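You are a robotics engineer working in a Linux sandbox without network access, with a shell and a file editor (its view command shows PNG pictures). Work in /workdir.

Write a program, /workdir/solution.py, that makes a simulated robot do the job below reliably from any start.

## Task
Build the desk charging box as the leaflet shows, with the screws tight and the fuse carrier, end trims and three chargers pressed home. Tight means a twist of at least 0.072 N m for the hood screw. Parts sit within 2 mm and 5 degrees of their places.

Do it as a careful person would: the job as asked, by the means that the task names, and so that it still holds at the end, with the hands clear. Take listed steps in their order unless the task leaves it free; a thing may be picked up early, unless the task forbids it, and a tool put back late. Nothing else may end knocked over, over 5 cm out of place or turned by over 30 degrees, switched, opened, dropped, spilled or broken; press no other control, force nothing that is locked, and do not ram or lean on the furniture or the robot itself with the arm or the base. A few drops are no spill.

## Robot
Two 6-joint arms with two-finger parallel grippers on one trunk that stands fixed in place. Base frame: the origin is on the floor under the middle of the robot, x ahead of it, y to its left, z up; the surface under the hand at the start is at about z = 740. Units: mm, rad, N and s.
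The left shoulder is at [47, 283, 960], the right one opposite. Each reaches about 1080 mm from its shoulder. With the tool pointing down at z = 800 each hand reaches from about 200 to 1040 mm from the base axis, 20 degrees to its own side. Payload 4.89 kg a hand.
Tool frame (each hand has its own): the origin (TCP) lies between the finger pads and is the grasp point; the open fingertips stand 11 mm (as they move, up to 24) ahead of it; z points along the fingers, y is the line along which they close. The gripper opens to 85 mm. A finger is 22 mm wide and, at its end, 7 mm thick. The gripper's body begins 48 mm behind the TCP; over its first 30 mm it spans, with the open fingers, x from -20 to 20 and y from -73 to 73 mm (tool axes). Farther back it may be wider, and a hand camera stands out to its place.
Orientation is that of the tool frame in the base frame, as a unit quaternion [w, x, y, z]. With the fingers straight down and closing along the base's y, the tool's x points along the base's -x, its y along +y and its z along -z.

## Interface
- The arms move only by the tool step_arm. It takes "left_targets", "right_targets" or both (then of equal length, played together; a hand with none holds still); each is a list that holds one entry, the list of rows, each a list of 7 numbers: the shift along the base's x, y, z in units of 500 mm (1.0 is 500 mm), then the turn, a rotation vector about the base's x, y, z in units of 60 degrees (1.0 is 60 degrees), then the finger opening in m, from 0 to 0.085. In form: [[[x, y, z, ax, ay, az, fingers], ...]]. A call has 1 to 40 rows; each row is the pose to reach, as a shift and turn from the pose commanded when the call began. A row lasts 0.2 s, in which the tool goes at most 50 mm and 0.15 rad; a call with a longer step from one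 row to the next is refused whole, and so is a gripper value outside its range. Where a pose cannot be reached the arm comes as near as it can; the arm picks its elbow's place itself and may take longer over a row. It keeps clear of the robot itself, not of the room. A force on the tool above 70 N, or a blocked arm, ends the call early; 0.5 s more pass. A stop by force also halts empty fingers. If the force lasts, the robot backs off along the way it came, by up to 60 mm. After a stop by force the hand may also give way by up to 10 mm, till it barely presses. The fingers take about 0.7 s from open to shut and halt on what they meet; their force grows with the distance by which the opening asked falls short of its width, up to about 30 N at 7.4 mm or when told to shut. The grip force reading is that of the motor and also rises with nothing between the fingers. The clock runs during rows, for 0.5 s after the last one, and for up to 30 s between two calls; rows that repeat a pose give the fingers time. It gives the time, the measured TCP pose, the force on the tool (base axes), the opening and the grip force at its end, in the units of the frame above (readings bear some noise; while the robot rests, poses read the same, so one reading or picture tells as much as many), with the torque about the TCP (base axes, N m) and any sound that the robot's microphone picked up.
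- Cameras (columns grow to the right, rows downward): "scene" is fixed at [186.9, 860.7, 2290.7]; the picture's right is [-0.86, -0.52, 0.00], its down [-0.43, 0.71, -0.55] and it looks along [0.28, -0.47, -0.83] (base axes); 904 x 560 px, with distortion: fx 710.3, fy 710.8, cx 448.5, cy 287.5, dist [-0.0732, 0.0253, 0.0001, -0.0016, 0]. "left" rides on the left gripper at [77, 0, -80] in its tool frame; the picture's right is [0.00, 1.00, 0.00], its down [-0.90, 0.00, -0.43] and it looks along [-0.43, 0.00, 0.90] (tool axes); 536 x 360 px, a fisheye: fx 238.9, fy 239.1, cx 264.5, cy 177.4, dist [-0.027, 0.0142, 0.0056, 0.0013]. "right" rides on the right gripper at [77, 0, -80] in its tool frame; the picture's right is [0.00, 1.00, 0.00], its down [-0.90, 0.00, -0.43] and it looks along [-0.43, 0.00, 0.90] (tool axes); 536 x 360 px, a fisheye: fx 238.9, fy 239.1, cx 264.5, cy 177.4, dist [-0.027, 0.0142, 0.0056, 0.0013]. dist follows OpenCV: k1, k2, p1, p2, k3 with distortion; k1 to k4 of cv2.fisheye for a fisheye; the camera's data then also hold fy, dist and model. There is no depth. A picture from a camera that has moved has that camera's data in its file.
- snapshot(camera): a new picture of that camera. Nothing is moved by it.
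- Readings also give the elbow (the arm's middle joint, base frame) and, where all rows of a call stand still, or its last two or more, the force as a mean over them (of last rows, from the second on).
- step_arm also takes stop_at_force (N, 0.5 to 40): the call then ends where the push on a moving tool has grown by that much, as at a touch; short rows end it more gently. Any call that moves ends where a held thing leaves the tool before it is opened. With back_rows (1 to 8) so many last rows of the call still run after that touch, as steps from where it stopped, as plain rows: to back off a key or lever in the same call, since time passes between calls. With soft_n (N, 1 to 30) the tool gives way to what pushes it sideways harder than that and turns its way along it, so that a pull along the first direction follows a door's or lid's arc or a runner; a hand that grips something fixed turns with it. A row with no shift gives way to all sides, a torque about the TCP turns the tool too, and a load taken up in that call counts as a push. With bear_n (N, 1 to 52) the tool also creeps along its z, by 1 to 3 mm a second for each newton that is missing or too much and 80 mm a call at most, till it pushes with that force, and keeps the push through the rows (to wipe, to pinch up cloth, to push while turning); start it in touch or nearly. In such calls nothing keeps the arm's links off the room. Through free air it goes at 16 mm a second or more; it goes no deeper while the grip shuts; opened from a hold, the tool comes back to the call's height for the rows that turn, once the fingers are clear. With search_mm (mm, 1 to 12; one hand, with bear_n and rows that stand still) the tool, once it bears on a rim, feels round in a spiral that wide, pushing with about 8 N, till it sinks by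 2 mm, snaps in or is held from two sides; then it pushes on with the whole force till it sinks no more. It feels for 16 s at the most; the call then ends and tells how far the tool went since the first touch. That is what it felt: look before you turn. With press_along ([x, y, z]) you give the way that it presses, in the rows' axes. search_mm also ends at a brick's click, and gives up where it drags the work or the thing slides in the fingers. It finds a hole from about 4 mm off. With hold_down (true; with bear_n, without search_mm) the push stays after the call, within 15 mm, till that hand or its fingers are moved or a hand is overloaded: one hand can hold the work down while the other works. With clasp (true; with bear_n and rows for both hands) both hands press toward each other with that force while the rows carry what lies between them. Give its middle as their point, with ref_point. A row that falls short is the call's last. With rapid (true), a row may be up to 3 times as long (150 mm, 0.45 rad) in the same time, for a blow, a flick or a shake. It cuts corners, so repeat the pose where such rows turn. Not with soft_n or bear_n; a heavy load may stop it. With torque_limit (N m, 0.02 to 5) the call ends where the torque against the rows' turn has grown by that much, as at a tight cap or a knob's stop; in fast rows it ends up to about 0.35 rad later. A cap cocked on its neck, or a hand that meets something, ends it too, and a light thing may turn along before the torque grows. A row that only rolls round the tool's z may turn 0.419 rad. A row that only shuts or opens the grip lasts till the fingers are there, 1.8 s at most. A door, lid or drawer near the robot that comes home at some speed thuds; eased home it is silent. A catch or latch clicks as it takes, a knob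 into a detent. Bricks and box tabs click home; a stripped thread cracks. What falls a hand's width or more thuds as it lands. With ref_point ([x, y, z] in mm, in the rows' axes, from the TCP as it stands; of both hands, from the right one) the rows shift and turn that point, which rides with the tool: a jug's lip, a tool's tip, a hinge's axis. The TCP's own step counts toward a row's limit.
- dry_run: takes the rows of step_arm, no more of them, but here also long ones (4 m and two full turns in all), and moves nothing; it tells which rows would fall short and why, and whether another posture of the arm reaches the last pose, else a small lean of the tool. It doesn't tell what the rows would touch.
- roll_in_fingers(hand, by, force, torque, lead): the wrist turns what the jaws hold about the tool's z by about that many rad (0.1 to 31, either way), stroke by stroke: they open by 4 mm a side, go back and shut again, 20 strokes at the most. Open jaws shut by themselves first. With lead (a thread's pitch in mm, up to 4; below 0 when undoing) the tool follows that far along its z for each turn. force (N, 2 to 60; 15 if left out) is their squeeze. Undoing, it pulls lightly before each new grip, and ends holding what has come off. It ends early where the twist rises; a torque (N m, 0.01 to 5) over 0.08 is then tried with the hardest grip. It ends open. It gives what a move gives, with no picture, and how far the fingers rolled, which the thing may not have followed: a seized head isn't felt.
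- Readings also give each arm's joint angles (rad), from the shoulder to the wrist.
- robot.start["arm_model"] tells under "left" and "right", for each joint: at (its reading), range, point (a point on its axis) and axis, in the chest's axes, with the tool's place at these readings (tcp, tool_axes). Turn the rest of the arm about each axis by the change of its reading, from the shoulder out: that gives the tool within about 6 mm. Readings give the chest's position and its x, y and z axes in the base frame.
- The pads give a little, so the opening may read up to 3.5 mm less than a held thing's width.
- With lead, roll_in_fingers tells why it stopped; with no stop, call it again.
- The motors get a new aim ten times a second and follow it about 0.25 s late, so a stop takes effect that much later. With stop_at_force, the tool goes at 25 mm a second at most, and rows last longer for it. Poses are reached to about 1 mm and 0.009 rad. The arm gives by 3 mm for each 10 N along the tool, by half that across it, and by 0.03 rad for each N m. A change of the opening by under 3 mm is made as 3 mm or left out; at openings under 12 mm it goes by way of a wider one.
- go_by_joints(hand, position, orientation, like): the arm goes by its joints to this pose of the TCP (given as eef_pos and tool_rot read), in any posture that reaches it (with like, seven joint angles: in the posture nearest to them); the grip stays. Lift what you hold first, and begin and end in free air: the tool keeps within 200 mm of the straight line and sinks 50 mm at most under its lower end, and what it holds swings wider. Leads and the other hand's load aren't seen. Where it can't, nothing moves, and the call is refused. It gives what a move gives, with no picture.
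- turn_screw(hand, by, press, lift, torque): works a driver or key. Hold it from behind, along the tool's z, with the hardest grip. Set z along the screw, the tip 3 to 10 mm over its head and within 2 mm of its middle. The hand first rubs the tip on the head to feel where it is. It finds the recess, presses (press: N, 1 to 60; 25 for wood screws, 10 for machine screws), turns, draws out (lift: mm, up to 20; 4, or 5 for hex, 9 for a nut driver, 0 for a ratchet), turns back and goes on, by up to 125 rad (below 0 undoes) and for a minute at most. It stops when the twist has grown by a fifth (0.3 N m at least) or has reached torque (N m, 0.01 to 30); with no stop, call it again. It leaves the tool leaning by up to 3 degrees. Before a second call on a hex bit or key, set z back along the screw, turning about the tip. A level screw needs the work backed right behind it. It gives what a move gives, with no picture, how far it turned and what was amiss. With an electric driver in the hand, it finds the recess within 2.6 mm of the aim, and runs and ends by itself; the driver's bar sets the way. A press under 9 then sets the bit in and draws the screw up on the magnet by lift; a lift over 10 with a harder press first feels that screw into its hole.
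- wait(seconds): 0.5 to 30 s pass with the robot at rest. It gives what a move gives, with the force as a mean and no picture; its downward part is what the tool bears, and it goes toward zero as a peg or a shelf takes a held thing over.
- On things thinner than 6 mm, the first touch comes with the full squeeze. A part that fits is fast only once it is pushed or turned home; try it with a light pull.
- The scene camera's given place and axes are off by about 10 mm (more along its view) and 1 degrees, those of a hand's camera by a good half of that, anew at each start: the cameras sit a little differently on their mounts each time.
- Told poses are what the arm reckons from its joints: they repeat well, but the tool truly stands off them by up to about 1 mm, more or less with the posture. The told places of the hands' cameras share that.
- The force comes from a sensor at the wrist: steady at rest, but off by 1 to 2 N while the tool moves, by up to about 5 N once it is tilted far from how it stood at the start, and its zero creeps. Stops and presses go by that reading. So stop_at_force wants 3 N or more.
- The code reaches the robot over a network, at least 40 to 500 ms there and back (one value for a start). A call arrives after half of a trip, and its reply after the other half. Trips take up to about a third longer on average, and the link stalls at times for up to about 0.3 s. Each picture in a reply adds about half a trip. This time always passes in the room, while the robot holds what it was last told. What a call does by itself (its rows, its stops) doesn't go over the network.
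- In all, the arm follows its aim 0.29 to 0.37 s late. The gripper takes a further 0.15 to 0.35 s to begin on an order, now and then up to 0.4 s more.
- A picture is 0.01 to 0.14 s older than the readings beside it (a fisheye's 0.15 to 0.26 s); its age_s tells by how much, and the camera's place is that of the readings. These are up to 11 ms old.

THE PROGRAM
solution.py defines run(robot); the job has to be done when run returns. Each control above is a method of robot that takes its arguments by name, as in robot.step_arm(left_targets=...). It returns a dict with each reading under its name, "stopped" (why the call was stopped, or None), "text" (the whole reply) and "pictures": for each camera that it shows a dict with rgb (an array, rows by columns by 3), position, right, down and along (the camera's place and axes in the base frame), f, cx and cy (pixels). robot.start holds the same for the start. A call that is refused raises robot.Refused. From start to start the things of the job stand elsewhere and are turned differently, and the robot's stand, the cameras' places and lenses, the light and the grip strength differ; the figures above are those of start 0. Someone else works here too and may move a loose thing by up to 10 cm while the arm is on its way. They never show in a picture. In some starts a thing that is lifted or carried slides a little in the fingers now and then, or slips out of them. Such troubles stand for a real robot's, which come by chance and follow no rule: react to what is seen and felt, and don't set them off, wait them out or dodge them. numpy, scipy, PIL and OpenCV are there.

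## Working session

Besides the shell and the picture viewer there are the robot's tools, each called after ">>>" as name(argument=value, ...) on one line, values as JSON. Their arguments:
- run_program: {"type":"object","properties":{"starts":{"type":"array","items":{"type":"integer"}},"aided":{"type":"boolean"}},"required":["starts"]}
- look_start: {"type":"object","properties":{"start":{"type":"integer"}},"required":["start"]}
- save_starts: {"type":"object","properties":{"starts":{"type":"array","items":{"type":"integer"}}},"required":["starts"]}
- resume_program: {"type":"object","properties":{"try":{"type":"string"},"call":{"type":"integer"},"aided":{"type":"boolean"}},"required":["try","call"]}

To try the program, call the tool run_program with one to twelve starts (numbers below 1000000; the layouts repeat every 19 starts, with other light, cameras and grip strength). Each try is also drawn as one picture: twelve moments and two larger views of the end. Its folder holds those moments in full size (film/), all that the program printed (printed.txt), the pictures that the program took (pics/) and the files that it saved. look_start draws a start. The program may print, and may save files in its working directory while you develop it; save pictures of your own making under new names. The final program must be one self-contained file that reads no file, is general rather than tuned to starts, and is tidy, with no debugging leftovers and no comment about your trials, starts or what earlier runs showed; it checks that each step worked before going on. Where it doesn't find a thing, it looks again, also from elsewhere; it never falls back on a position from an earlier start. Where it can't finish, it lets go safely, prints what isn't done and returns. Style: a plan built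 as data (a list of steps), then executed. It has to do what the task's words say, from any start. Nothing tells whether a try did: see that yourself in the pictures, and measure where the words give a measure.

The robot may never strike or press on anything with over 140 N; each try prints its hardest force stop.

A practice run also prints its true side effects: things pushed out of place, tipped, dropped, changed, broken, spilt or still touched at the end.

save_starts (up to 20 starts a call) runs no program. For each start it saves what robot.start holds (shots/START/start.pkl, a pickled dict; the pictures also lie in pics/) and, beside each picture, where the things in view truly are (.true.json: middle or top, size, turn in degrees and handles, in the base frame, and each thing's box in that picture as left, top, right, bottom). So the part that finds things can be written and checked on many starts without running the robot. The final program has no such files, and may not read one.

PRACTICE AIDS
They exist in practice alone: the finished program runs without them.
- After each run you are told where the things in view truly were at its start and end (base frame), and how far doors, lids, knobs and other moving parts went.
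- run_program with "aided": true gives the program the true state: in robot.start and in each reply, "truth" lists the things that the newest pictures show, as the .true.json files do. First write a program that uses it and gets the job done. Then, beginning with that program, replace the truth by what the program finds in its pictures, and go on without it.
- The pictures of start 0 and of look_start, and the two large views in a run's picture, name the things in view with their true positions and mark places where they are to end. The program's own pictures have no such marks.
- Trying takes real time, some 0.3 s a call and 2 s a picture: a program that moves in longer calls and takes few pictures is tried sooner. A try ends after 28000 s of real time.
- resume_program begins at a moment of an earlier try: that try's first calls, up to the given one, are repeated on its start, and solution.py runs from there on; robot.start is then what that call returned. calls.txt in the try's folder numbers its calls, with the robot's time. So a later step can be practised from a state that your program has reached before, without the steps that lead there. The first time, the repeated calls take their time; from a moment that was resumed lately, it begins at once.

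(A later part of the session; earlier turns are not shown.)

View /workdir/pics/sc4.png

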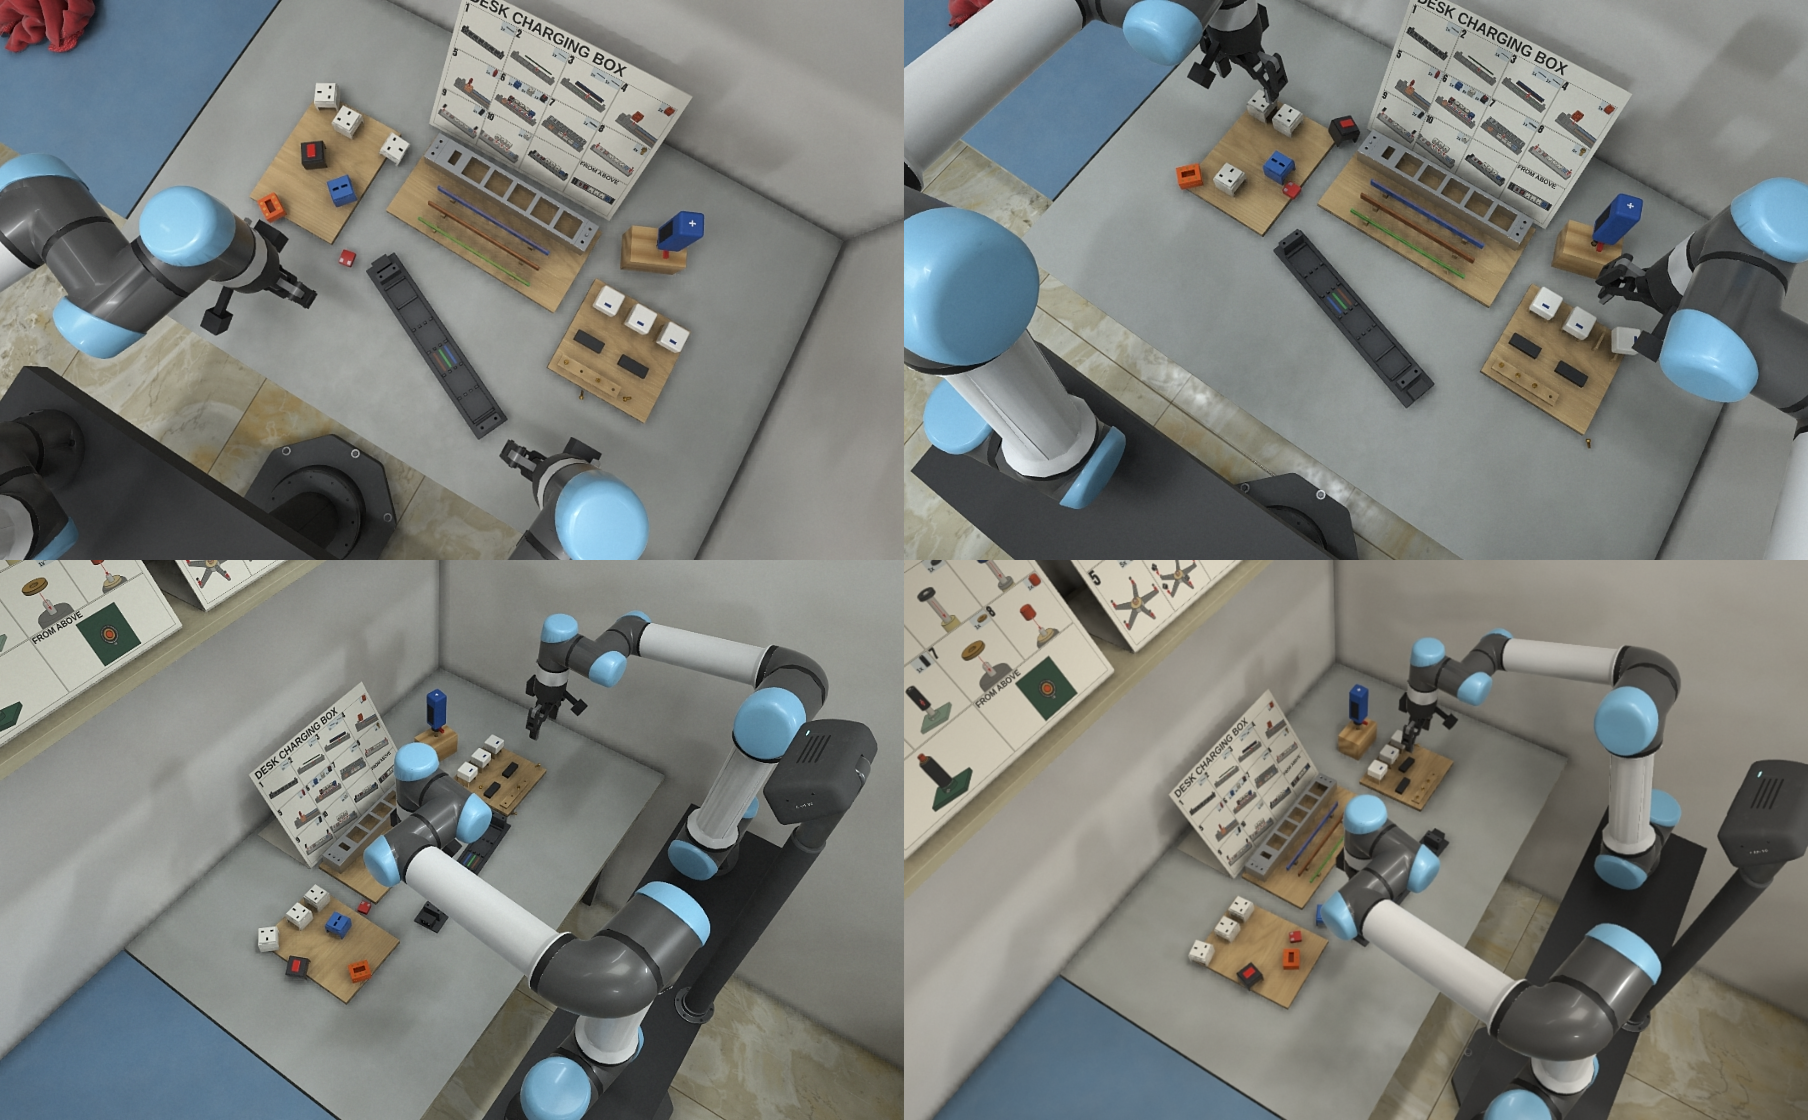

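View /workdir/runs/002_start1/pics/000_scene.png

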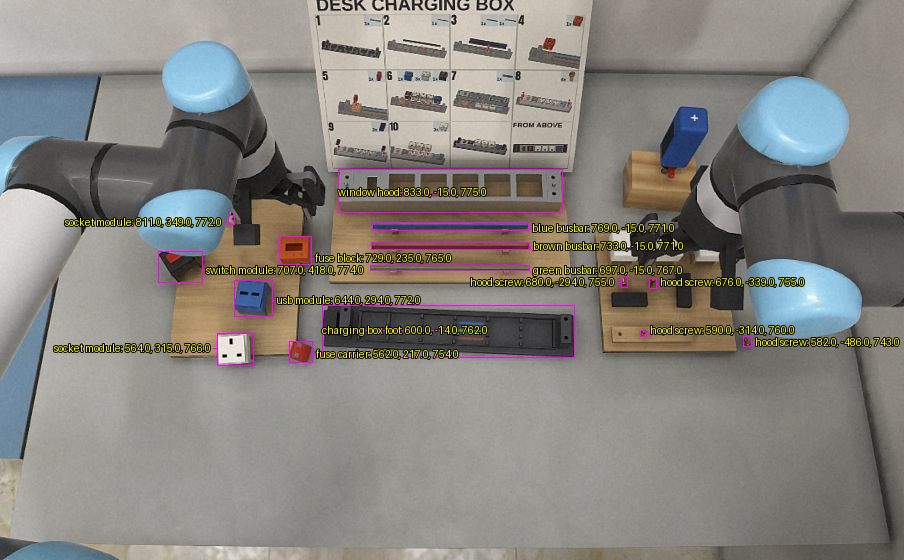

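```bash
cd /workdir; python3 -c "
from PIL import Image
im=Image.open('shots/1/pics/000_scene.png'); print(im.size)
im.crop((300,0,610,210)).resize((1860,1260),Image.LANCZOS).save('pics/a.png')
"
```

```text
(904, 560)
```

View /workdir/pics/a.png

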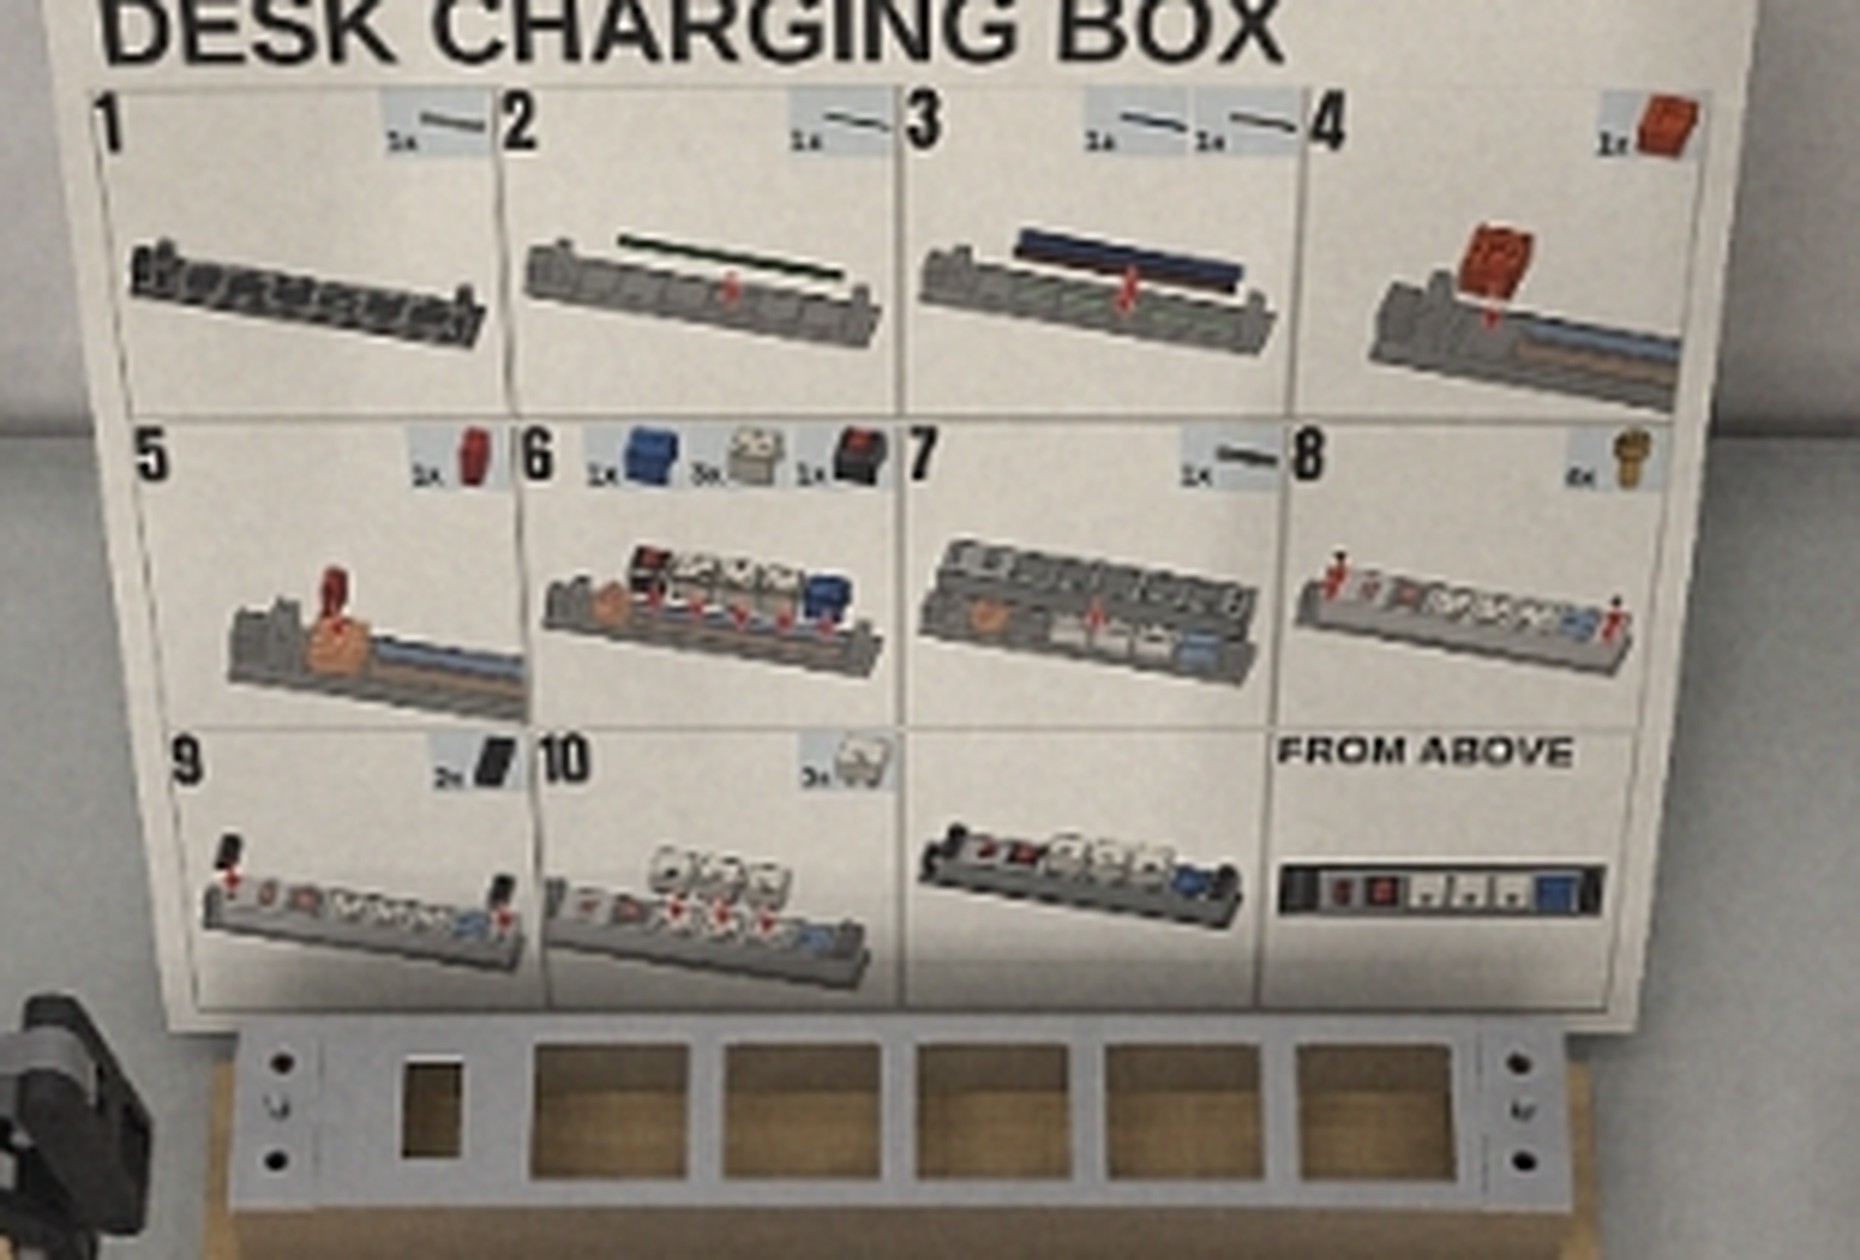

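```bash
mkdir -p /workdir/dev && cd /workdir && cat > dev/xbase.py <<'E'
import numpy as np, pickle, time
from scipy.spatial.transform import Rotation as Rot

DOWN = np.diag([-1.0, 1.0, -1.0])
def Rz(a): return Rot.from_euler('z', a, degrees=True).as_matrix()
def Ry(a): return Rot.from_euler('y', a, degrees=True).as_matrix()
def Rx(a): return Rot.from_euler('x', a, degrees=True).as_matrix()
def q2R(q): return Rot.from_quat([q[1], q[2], q[3], q[0]]).as_matrix()

class X:
    def __init__(s, robot):
        s.r = robot; s.last = robot.start; s.n = 0
        s.p = {h: np.array(robot.start[h + '_eef_pos']) for h in ('left', 'right')}
        s.R = {h: q2R(robot.start[h + '_tool_rot']) for h in ('left', 'right')}
        s.g = {h: robot.start[h + '_gripper_width'] for h in ('left', 'right')}
    def move(s, h, p=None, R=None, g=None, step=45, hold=1, **kw):
        p = s.p[h] if p is None else np.array(p, float); R = s.R[h] if R is None else R
        g = min(85, s.g[h] if g is None else g)
        d = p - s.p[h]; w = Rot.from_matrix(R @ s.R[h].T).as_rotvec()
        n = int(max(1, np.ceil(np.linalg.norm(d) / step), np.ceil(np.linalg.norm(w) / 0.14)))
        rows = [list(d * min(1, k / n) / 500) + list(w * min(1, k / n) / (np.pi / 3)) + [g / 1000] for k in range(1, n + 1 + hold)]
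        t = time.time()
        o = s.r.step_arm(**{h + '_targets': [rows]}, **kw)
        s.last = o; s.p[h] = p; s.R[h] = R; s.g[h] = g
        print(h, 'to', p.round(1), '->', o[h + '_eef_pos'], 'F', o[h + '_wrist_force'], 'w', o[h + '_gripper_width'], 'stop', o['stopped'], 't', o['time'], 'real %.1f' % (time.time() - t), list(o.get('pictures', {})))
        if o['stopped']:
            print(o['text'])
            s.p[h] = np.array(o[h + '_eef_pos']); s.R[h] = q2R(o[h + '_tool_rot'])
        return o
    def snap(s, cam, name=None):
        t = time.time()
        o = s.r.snapshot(camera=cam)
        rec = dict(pic=o['pictures'][cam], cam=cam, truth=o.get('truth'), name=name)
        if cam != 'scene':
            rec['p'] = s.last[cam + '_eef_pos']; rec['q'] = s.last[cam + '_tool_rot']; rec['w'] = s.last[cam + '_gripper_width']
        pickle.dump(rec, open('v%03d.pkl' % s.n, 'wb'))
        print('snap', s.n, cam, name, 'real %.1f' % (time.time() - t), list(o))
        s.n += 1
        return o
    def look(s, h, target, dist, yaw=0, pitch=0, name=None):
        """camera axis through target; pitch 0: tool straight down"""
        R = Rz(yaw) @ Ry(pitch) @ DOWN
        along = R @ np.array([-0.43, 0, 0.903])
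        p = np.array(target) - along * dist - R @ np.array([77, 0, -80.])
        s.move(h, p, R, hold=2)
        return s.snap(h, name)
E
cat > dev/x1.py <<'E'
def run(robot):
    x = X(robot)
    x.move('right', [560, -450, 1080])
    o = x.move('left', [560, 100, 1050])
    print(o['text'])
    o = x.snap('left'); print(o['text'])
    # leaflet
    for y in (90, -15, -120):
        for z in (960, 860):
            x.look('left', [900 + (z - 800) * 0.5, y, z], 190, 0, -25, 'leaf')
    x.move('left', [600, 0, 1000], DOWN)
    for y in (150, 70, -14, -100, -180):
        x.look('left', [600, y, 750], 165, 0, 25, 'foot')
    for y in (150, -14, -180):
        x.look('left', [600, y, 750], 190, 0, -10, 'foot')
    x.move('left', [600, 100, 1000], DOWN)
    x.look('left', [600, 150, 750], 190, 90, 0, 'foot')
    x.look('left', [600, 150, 750], 190, -90, 0, 'foot')
    x.move('left', [600, 100, 1000], DOWN)
    for t in ([729, 235, 765], [644, 294, 772], [562, 217, 754], [707, 418, 774], [811, 349, 772]):
        x.look('left', t, 180, 0, 25, 'part')
    x.move('left', [600, 300, 1000], DOWN)
    x.snap('scene')
E
cat dev/xbase.py dev/x1.py > solution.py
```

```text
(no output)
```

>>> run_program(starts=[1], aided=true)

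```text
start 1: the program ran to its end; ended at 77 s after 50 calls; force stops 0; side effects: none; picture: runs/003_start1/film.png
truly, at the start (base frame, mm): charging box foot middle [600.0, -14.0, 762.0], turned -92.0 degrees; green busbar middle [697.0, -15.0, 767.0], turned -90.0 degrees; brown busbar middle [733.0, -15.0, 771.0], turned -90.0 degrees; blue busbar middle [769.0, -15.0, 771.0], turned -90.0 degrees; fuse block middle [729.0, 235.0, 765.0], turned -178.0 degrees; switch module middle [707.0, 418.0, 774.0], turned 36.0 degrees; socket module middle [801.0, 438.0, 766.0], turned 144.0 degrees; socket module middle [811.0, 349.0, 772.0], turned 52.0 degrees; socket module middle [564.0, 315.0, 766.0], turned -86.0 degrees; usb module middle [644.0, 294.0, 772.0], turned -95.0 degrees; window hood middle [833.0, -15.0, 775.0], turned -90.0 degrees; fuse carrier middle [562.0, 217.0, 754.0], turned -102.0 degrees; hood screw middle [680.0, -294.0, 755.0], turned 54.0 degrees; hood screw middle [590.0, -314.0, 760.0], turned -90.0 degrees; hood screw middle [676.0, -339.0, 755.0], turned -144.0 degrees; hood screw middle [582.0, -486.0, 743.0], turned -38.0 degrees
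truly, at the end (base frame, mm): charging box foot middle [571.0, -251.0, 762.0], turned -89.0 degrees; green busbar middle [697.0, -16.0, 767.0], turned -90.0 degrees; brown busbar middle [733.0, -16.0, 771.0], turned -90.0 degrees; blue busbar middle [769.0, -16.0, 771.0], turned -90.0 degrees; fuse block middle [726.0, 218.0, 765.0], turned 173.0 degrees; switch module middle [725.0, 458.0, 763.0], turned 30.0 degrees; socket module middle [802.0, 432.0, 766.0], turned 154.0 degrees; socket module middle [808.0, 323.0, 772.0], turned 51.0 degrees; socket module middle [545.0, 289.0, 766.0], turned -88.0 degrees; usb module middle [536.0, 214.0, 766.0], turned -60.0 degrees; window hood middle [833.0, -16.0, 775.0], turned -90.0 degrees; fuse carrier middle [515.0, 174.0, 746.0], turned 19.0 degrees; hood screw middle [658.0, -467.0, 755.0], turned 1.0 degrees; hood screw middle [603.0, -543.0, 760.0], turned -49.0 degrees; hood screw middle [684.0, -515.0, 755.0], turned 60.0 degrees; hood screw middle [647.0, -634.0, 743.0], turned 103.0 degrees
ped', 'text', 'taken', 'truth', 'pictures']
left to [ 634.6 -180.   810. ] -> [610.1, -119.5, 762.3] F [-1.8, 21.9, 10.6] w 85.8 stop None t 34.5 real 2.1 []
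snap 11 left foot real 0.9 ['stopped', 'text', 'taken', 'truth', 'pictures']
left to [579.5 150.  839.4] -> [552.0, 202.6, 788.0] F [1.6, -8.6, -0.9] w 85.8 stop None t 38.0 real 2.2 []
snap 12 left foot real 1.2 ['stopped', 'text', 'taken', 'truth', 'pictures']
left to [579.5 -14.  839.4] -> [552.2, 40.2, 788.5] F [-1.3, 5.3, 0.7] w 85.8 stop None t 40.6 real 1.2 []
snap 13 left foot real 0.8 ['stopped', 'text', 'taken', 'truth', 'pictures']
left to [ 579.5 -180.   839.4] -> [552.4, -125.3, 788.6] F [-0.6, 5.5, 0.9] w 85.1 stop None t 43.3 real 1.1 []
snap 14 left foot real 1.1 ['stopped', 'text', 'taken', 'truth', 'pictures']
left to [ 600.  100. 1000.] -> [572.6, 153.0, 949.4] F [-0.6, -0.2, 0.0] w 85.1 stop None t 46.5 real 1.3 []
left to [600.  145.3 841.6] -> [573.4, 199.0, 791.0] F [-0.7, -0.1, 0.5] w 85.1 stop None t 50.2 real 1.6 []
snap 15 left foot real 1.1 ['stopped', 'text', 'taken', 'truth', 'pictures']
left to [600.  154.7 841.6] -> [573.7, 207.9, 791.2] F [-0.3, -0.1, 0.2] w 85.1 stop None t 56.7 real 2.1 []
snap 16 left foot real 1.2 ['stopped', 'text', 'taken', 'truth', 'pictures']
left to [ 600.  100. 1000.] -> [573.2, 153.2, 949.5] F [-0.2, -0.1, 0.2] w 85.1 stop None t 60.7 real 1.5 []
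left to [763.5 235.  840. ] -> [737.2, 289.9, 789.6] F [-1.6, 2.0, 1.7] w 86.1 stop None t 63.3 real 1.3 []
snap 17 left part real 1.2 ['stopped', 'text', 'taken', 'truth', 'pictures']
left to [678.5 294.  847. ] -> [651.6, 347.5, 796.4] F [-0.6, 1.2, -0.7] w 85.1 stop None t 65.7 real 1.3 []
snap 18 left part real 0.9 ['stopped', 'text', 'taken', 'truth', 'pictures']
left to [596.5 217.  829. ] -> [570.0, 270.5, 778.0] F [-0.6, 1.1, -0.7] w 85.1 stop None t 68.2 real 1.3 []
snap 19 left part real 0.8 ['stopped', 'text', 'taken', 'truth', 'pictures']
left to [741.5 418.  849. ] -> [715.0, 471.4, 798.2] F [-0.8, 1.2, -0.9] w 85.1 stop None t 71.2 real 1.7 []
snap 20 left part real 0.9 ['stopped', 'text', 'taken', 'truth', 'pictures']
left to [845.5 349.  847. ] -> [818.4, 402.2, 796.5] F [-1.0, 1.3, -0.9] w 85.1 stop None t 73.7 real 1.0 []
snap 21 left part real 1.2 ['stopped', 'text', 'taken', 'truth', 'pictures']
left to [ 600.  300. 1000.] -> [573.6, 353.1, 949.0] F [0.1, -0.2, -0.4] w 85.1 stop None t 76.7 real 1.0 []
snap 22 scene None real 1.1 ['stopped', 'text', 'taken', 'truth', 'pictures']
```

```bash
cd /workdir; ls runs/003_start1 runs/003_start1/pics | head -40; head -c 6000 runs/003_start1/printed.txt; head -20 runs/003_start1/calls.txt | cut -c1-250
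```

```text
runs/003_start1:
calls.txt
film
film.png
pics
printed.txt
solution.py
v000.pkl
v001.pkl
v002.pkl
v003.pkl
v004.pkl
v005.pkl
v006.pkl
v007.pkl
v008.pkl
v009.pkl
v010.pkl
v011.pkl
v012.pkl
v013.pkl
v014.pkl
v015.pkl
v016.pkl
v017.pkl
v018.pkl
v019.pkl
v020.pkl
v021.pkl
v022.pkl

runs/003_start1/pics:
000_left.json
000_left.png
000_right.json
000_right.png
000_scene.json
000_scene.png
003_left.json
003_left.png
right to [ 560. -450. 1080.] -> [559.4, -450.0, 1080.2] F [0.3, 0.6, 0.0] w 85.1 stop None t 1.8 real 0.7 []
left to [ 560.  100. 1050.] -> [560.1, 100.0, 1049.5] F [-0.2, 0.2, 0.4] w 85.1 stop None t 4.0 real 0.7 []
time: 4.0
left_eef_pos: [560.1, 100.0, 1049.5]
left_tool_rot: [0.001, 0.0, 1.0, 0.0]
left_wrist_force: [-0.2, 0.2, 0.4]
left_wrist_torque: [-0.02, -0.03, -0.01]
left_gripper_width: 85.1
left_grasp_force: 0.1
left_joint angles: [0.342, 0.225, 0.0, 1.559, 1.785, 1.571, 0.342]
left_elbow: [147.2, 382.1, 1374.0]
right_eef_pos: [559.6, -449.6, 1080.2]
right_tool_rot: [0.001, 0.0, 1.0, 0.0]
right_wrist_force: [0.4, 0.2, -0.2]
right_wrist_torque: [-0.02, 0.05, 0.02]
right_gripper_width: 85.1
right_grasp_force: 0.1
right_joint angles: [-0.33, -0.012, 0.0, 1.744, 1.733, 1.571, -0.332]
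right_elbow: [57.9, -412.0, 1385.2]
left joints allow a turn about the tool's z of: [3.316, -2.618]
chest position: [-0.0, 0.2, 959.9]
chest axes: [[1.0, 0.0, -0.0001], [0.0, 1.0, 0.0], [0.0001, 0.0, 1.0]]
snap 0 left None real 0.8 ['stopped', 'text', 'taken', 'truth', 'pictures']
taken
left to [ 937.   90. 1041.] -> [936.8, 90.6, 1041.1] F [0.3, -0.7, 0.6] w 85.1 stop None t 7.7 real 1.1 []
snap 1 left leaf real 1.0 ['stopped', 'text', 'taken', 'truth', 'pictures']
left to [887.  90. 941.] -> [887.0, 89.5, 941.2] F [-0.1, -0.8, 1.1] w 85.1 stop None t 10.1 real 0.7 []
snap 2 left leaf real 0.7 ['stopped', 'text', 'taken', 'truth', 'pictures']
left to [ 937.  -15. 1041.] -> [932.0, -5.8, 1031.7] F [-0.1, -0.5, 0.9] w 85.1 stop None t 12.5 real 0.8 []
snap 3 left leaf real 0.7 ['stopped', 'text', 'taken', 'truth', 'pictures']
left to [887. -15. 941.] -> [882.2, -5.4, 932.0] F [0.1, -0.5, 1.3] w 85.1 stop None t 15.1 real 1.0 []
snap 4 left leaf real 0.7 ['stopped', 'text', 'taken', 'truth', 'pictures']
left to [ 937. -120. 1041.] -> [910.2, -66.4, 990.3] F [-0.1, -0.2, 0.9] w 85.1 stop None t 17.2 real 0.7 []
snap 5 left leaf real 0.7 ['stopped', 'text', 'taken', 'truth', 'pictures']
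left to [ 887. -120.  941.] -> [860.4, -66.5, 890.4] F [-0.3, -0.5, 1.2] w 85.1 stop None t 19.8 real 0.8 []
snap 6 left leaf real 1.1 ['stopped', 'text', 'taken', 'truth', 'pictures']
left to [ 600.    0. 1000.] -> [573.7, 53.4, 949.5] F [-0.2, 0.0, 0.4] w 85.1 stop None t 23.0 real 1.0 []
left to [634.6 150.  810. ] -> [607.6, 200.8, 764.5] F [-7.7, -7.8, 17.2] w 86.7 stop None t 25.6 real 1.3 []
snap 7 left foot real 1.3 ['stopped', 'text', 'taken', 'truth', 'pictures']
left to [634.6  70.  810. ] -> [609.8, 131.0, 764.6] F [-1.9, 22.4, 17.7] w 85.8 stop None t 27.8 real 2.0 []
snap 8 left foot real 1.0 ['stopped', 'text', 'taken', 'truth', 'pictures']
left to [634.6 -14.  810. ] -> [609.3, 43.5, 762.0] F [-1.4, 11.0, 9.0] w 86.1 stop None t 30.0 real 2.1 []
snap 9 left foot real 0.9 ['stopped', 'text', 'taken', 'truth', 'pictures']
left to [ 634.6 -100.   810. ] -> [609.8, -40.7, 762.0] F [-0.7, 17.5, 10.2] w 86.1 stop None t 32.3 real 1.9 []
snap 10 left foot real 1.2 ['stopped', 'text', 'taken', 'truth', 'pictures']
left to [ 634.6 -180.   810. ] -> [610.1, -119.5, 762.3] F [-1.8, 21.9, 10.6] w 85.8 stop None t 34.5 real 2.1 []
snap 11 left foot real 0.9 ['stopped', 'text', 'taken', 'truth', 'pictures']
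left to [579.5 150.  839.4] -> [552.0, 202.6, 788.0] F [1.6, -8.6, -0.9] w 85.8 stop None t 38.0 real 2.2 []
snap 12 left foot real 1.2 ['stopped', 'text', 'taken', 'truth', 'pictures']
left to [579.5 -14.  839.4] -> [552.2, 40.2, 788.5] F [-1.3, 5.3, 0.7] w 85.8 stop None t 40.6 real 1.2 []
snap 13 left foot real 0.8 ['stopped', 'text', 'taken', 'truth', 'pictures']
left to [ 579.5 -180.   839.4] -> [552.4, -125.3, 788.6] F [-0.6, 5.5, 0.9] w 85.1 stop None t 43.3 real 1.1 []
snap 14 left foot real 1.1 ['stopped', 'text', 'taken', 'truth', 'pictures']
left to [ 600.  100. 1000.] -> [572.6, 153.0, 949.4] F [-0.6, -0.2, 0.0] w 85.1 stop None t 46.5 real 1.3 []
left to [600.  145.3 841.6] -> [573.4, 199.0, 791.0] F [-0.7, -0.1, 0.5] w 85.1 stop None t 50.2 real 1.6 []
snap 15 left foot real 1.1 ['stopped', 'text', 'taken', 'truth', 'pictures']
left to [600.  154.7 841.6] -> [573.7, 207.9, 791.2] F [-0.3, -0.1, 0.2] w 85.1 stop None t 56.7 real 2.1 []
snap 16 left foot real 1.2 ['stopped', 'text', 'taken', 'truth', 'pictures']
left to [ 600.  100. 1000.] -> [573.2, 153.2, 949.5] F [-0.2, -0.1, 0.2] w 85.1 stop None t 60.7 real 1.5 []
left to [763.5 235.  840. ] -> [737.2, 289.9, 789.6] F [-1.6, 2.0, 1.7] w 86.1 stop None t 63.3 real 1.3 []
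snap 17 left part real 1.2 ['stopped', 'text', 'taken', 'truth', 'pictures']
left to [678.5 294.  847. ] -> [651.6, 347.5, 796.4] F [-0.6, 1.2, -0.7] w 85.1 stop None t 65.7 real 1.3 []
snap 18 left part real 0.9 ['stopped', 'text', 'taken', 'truth', 'pictures']
left to [596.5 217.  829. ] -> [570.0, 270.5, 778.0] F [-0.6, 1.1, -0.7] w 85.1 stop None t 68.2 real 1.3 []
snap 19 left part real 0.8 ['stopped', 'text', 'taken', 'truth', 'pictures']
left to [741.5 418.  849. ] -> [715.0, 471.4, 798.2] F [-0.8, 1.2, -0.9] w 85.1 stop None t 71.2 real 1.7 []
snap 20 left part real 0.9 ['stopped', 'text', 'taken', 'truth', 'pictures']
left to [845.5 349.  847. ] -> [818.4, 402.2, 796.5] F [-1.0, 1.3, -0.9] w 85.1 stop None t 73.7 real 1.0 []
snap 21 left part real 1.2 ['stopped', 'text', 'taken', 'truth', 'pictures']
left to [ 600.  300. 1000.] -> [573.6, 353.1, 949.0] F [0.1, -0.2, -0.4] w 85.1 stop None t 76.7 real 1.0 []
snap 22 scene None real 1.1 ['stopped', 'text', 'taken', 'truth', 'pictures']
1 1.8 s step_arm
2 4.0 s step_arm
3 4.3 s snapshot
4 7.7 s step_arm
5 8.0 s snapshot
6 10.1 s step_arm
7 10.4 s snapshot
8 12.5 s step_arm
9 12.9 s snapshot
10 15.1 s step_arm
11 15.4 s snapshot
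12 17.2 s step_arm
13 17.6 s snapshot
14 19.8 s step_arm
15 20.1 s snapshot
16 23.0 s step_arm
17 25.6 s step_arm
18 25.9 s snapshot
19 27.8 s step_arm
20 28.1 s snapshot
```

```bash
cd /workdir; cat > dev/sheet.py <<'E'
import sys, pickle, numpy as np
from PIL import Image, ImageDraw
run, out, scale, cols = sys.argv[1], sys.argv[2], float(sys.argv[3]), int(sys.argv[4])
ims=[]
for k in sys.argv[5:]:
    crop=None
    if ':' in k: k,c=k.split(':'); crop=tuple(map(int,c.split(',')))
    r=pickle.load(open(f'{run}/v{int(k):03d}.pkl','rb'))
    im=Image.fromarray(r['pic']['rgb'])
    if crop: im=im.crop(crop)
    im=im.resize((int(im.width*scale),int(im.height*scale)),Image.LANCZOS)
    ImageDraw.Draw(im).text((3,3),k,fill=(255,255,0))
    ims.append(im)
w=max(i.width for i in ims);h=max(i.height for i in ims)
W=Image.new('RGB',(w*cols,h*((len(ims)+cols-1)//cols)))
for i,im in enumerate(ims): W.paste(im,((i%cols)*w,(i//cols)*h))
W.save(out)
E
python3 dev/sheet.py runs/003_start1 pics/a.png 1.8 2 1 2 3 4 5 6
```

```text
(no output)
```

View /workdir/pics/a.png

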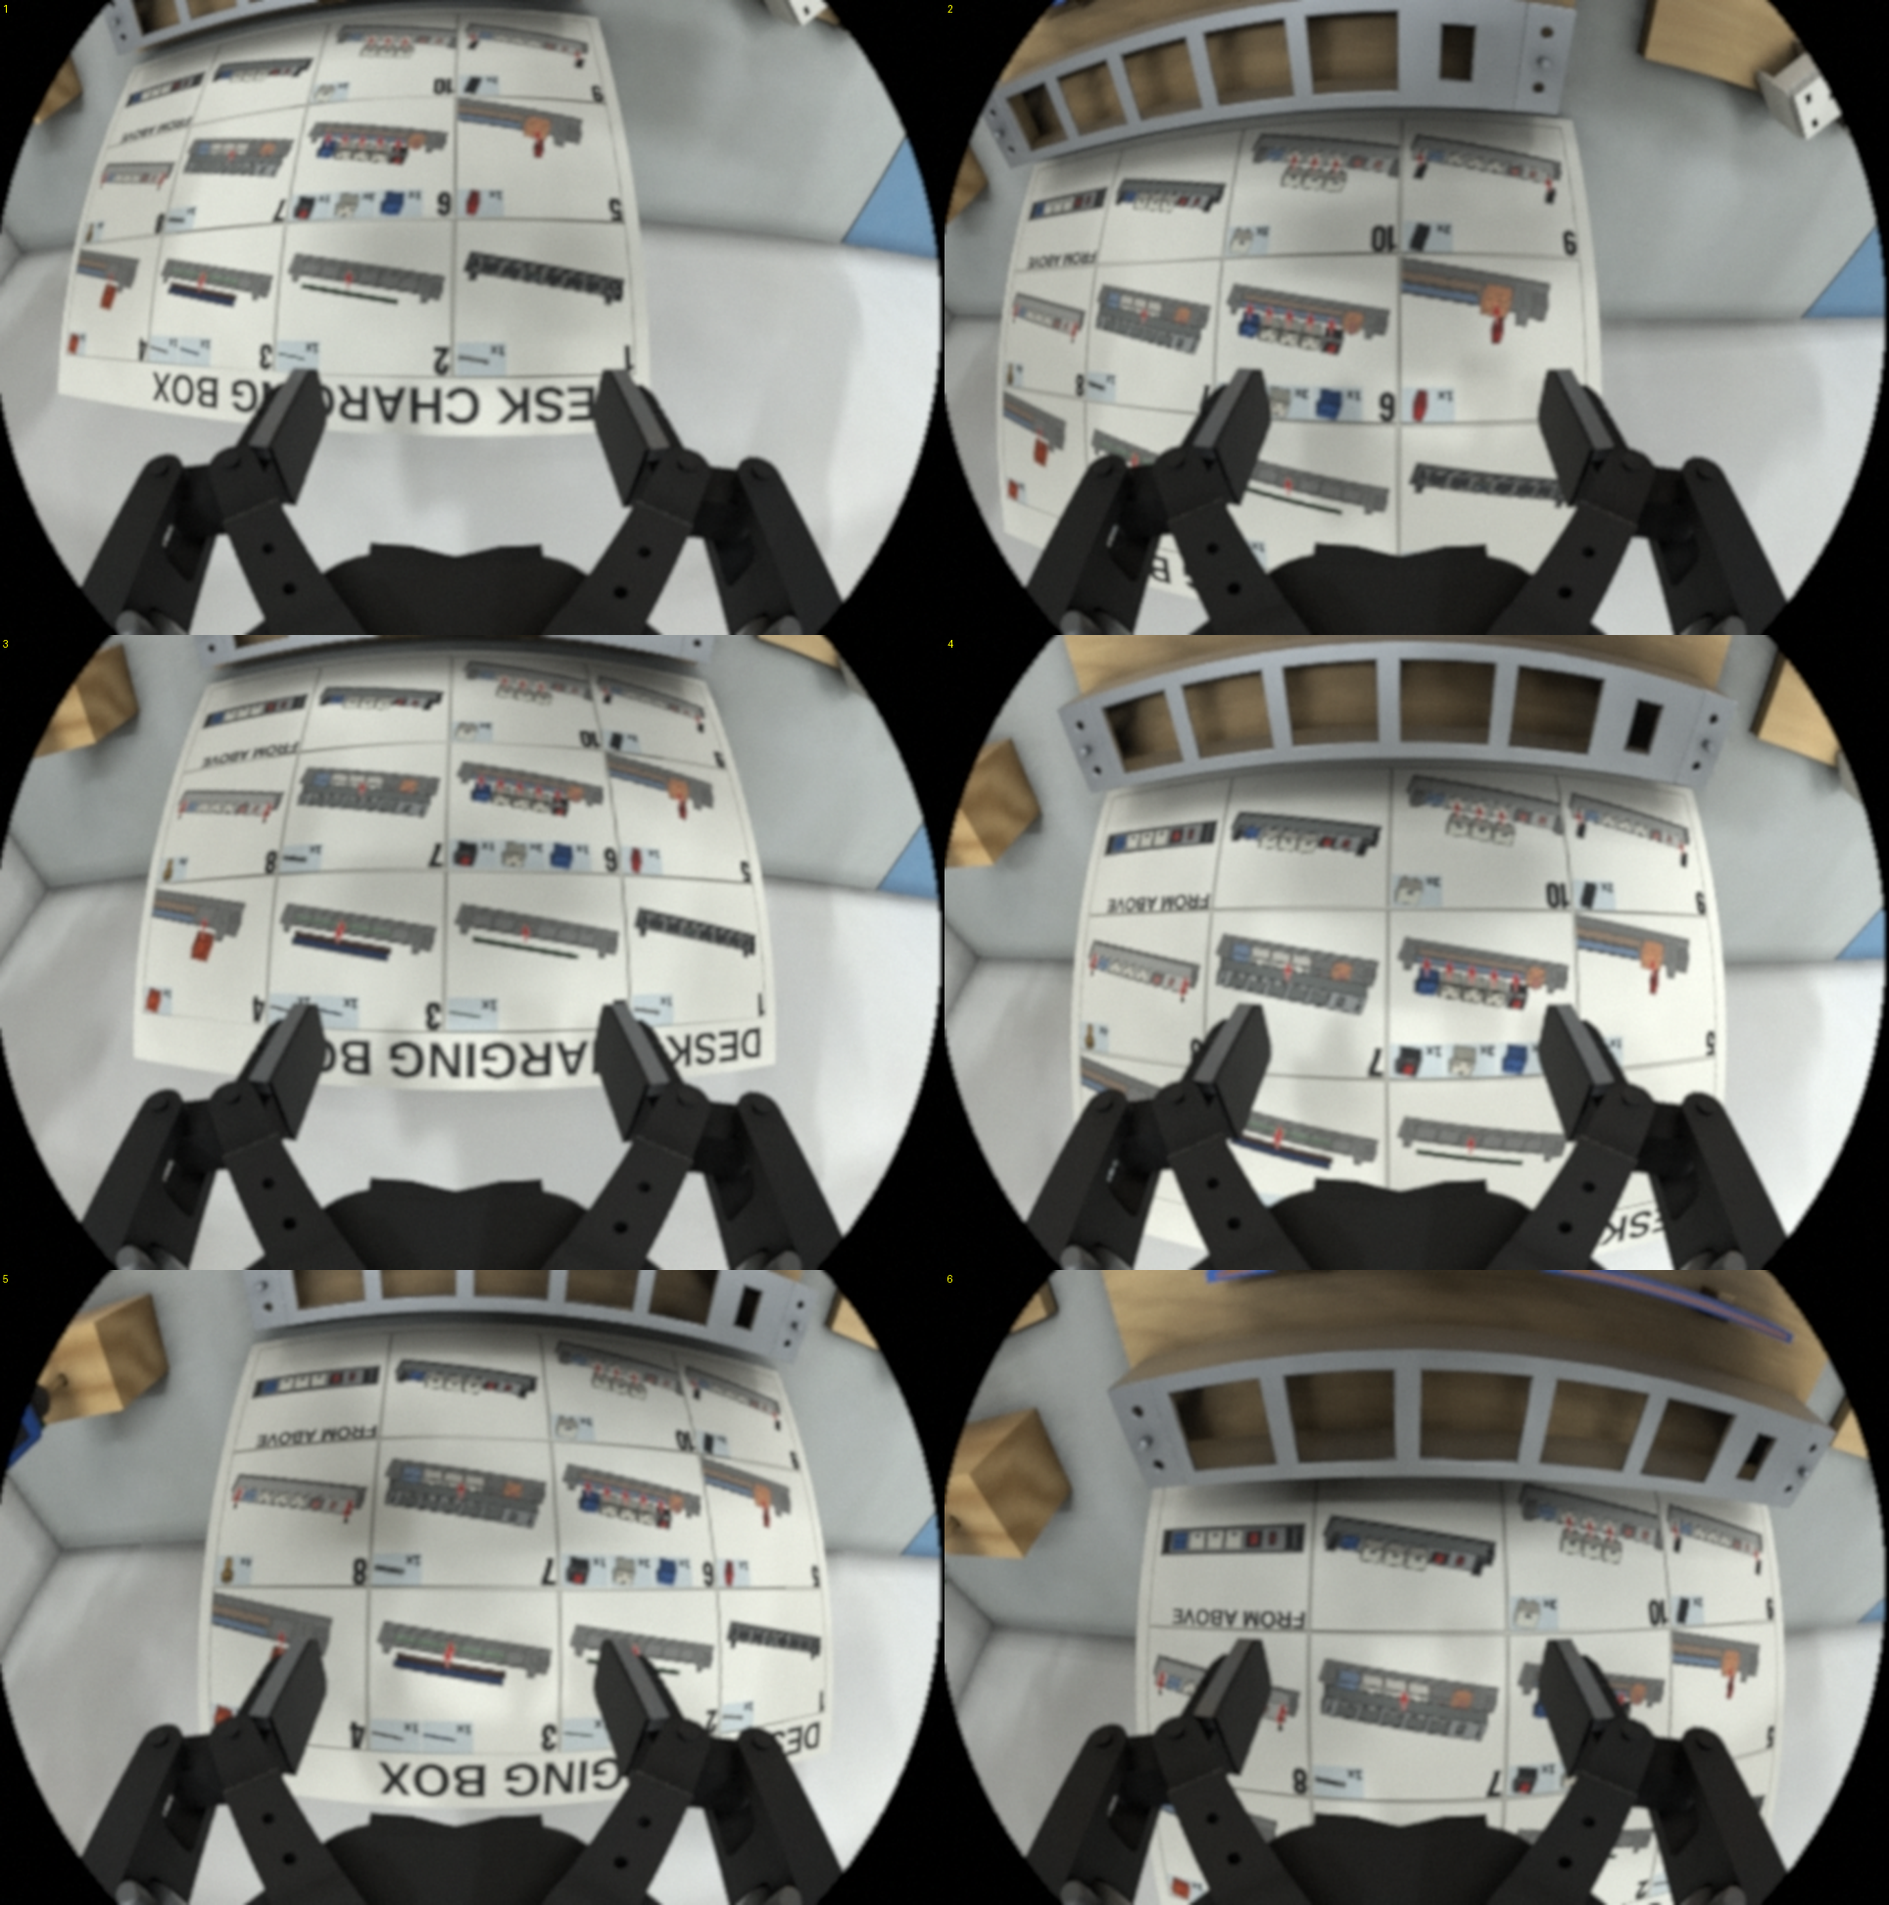

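```bash
cd /workdir; python3 dev/sheet.py runs/003_start1 pics/a.png 1.7 2 0 7 9 13 17 20
```

```text
(no output)
```

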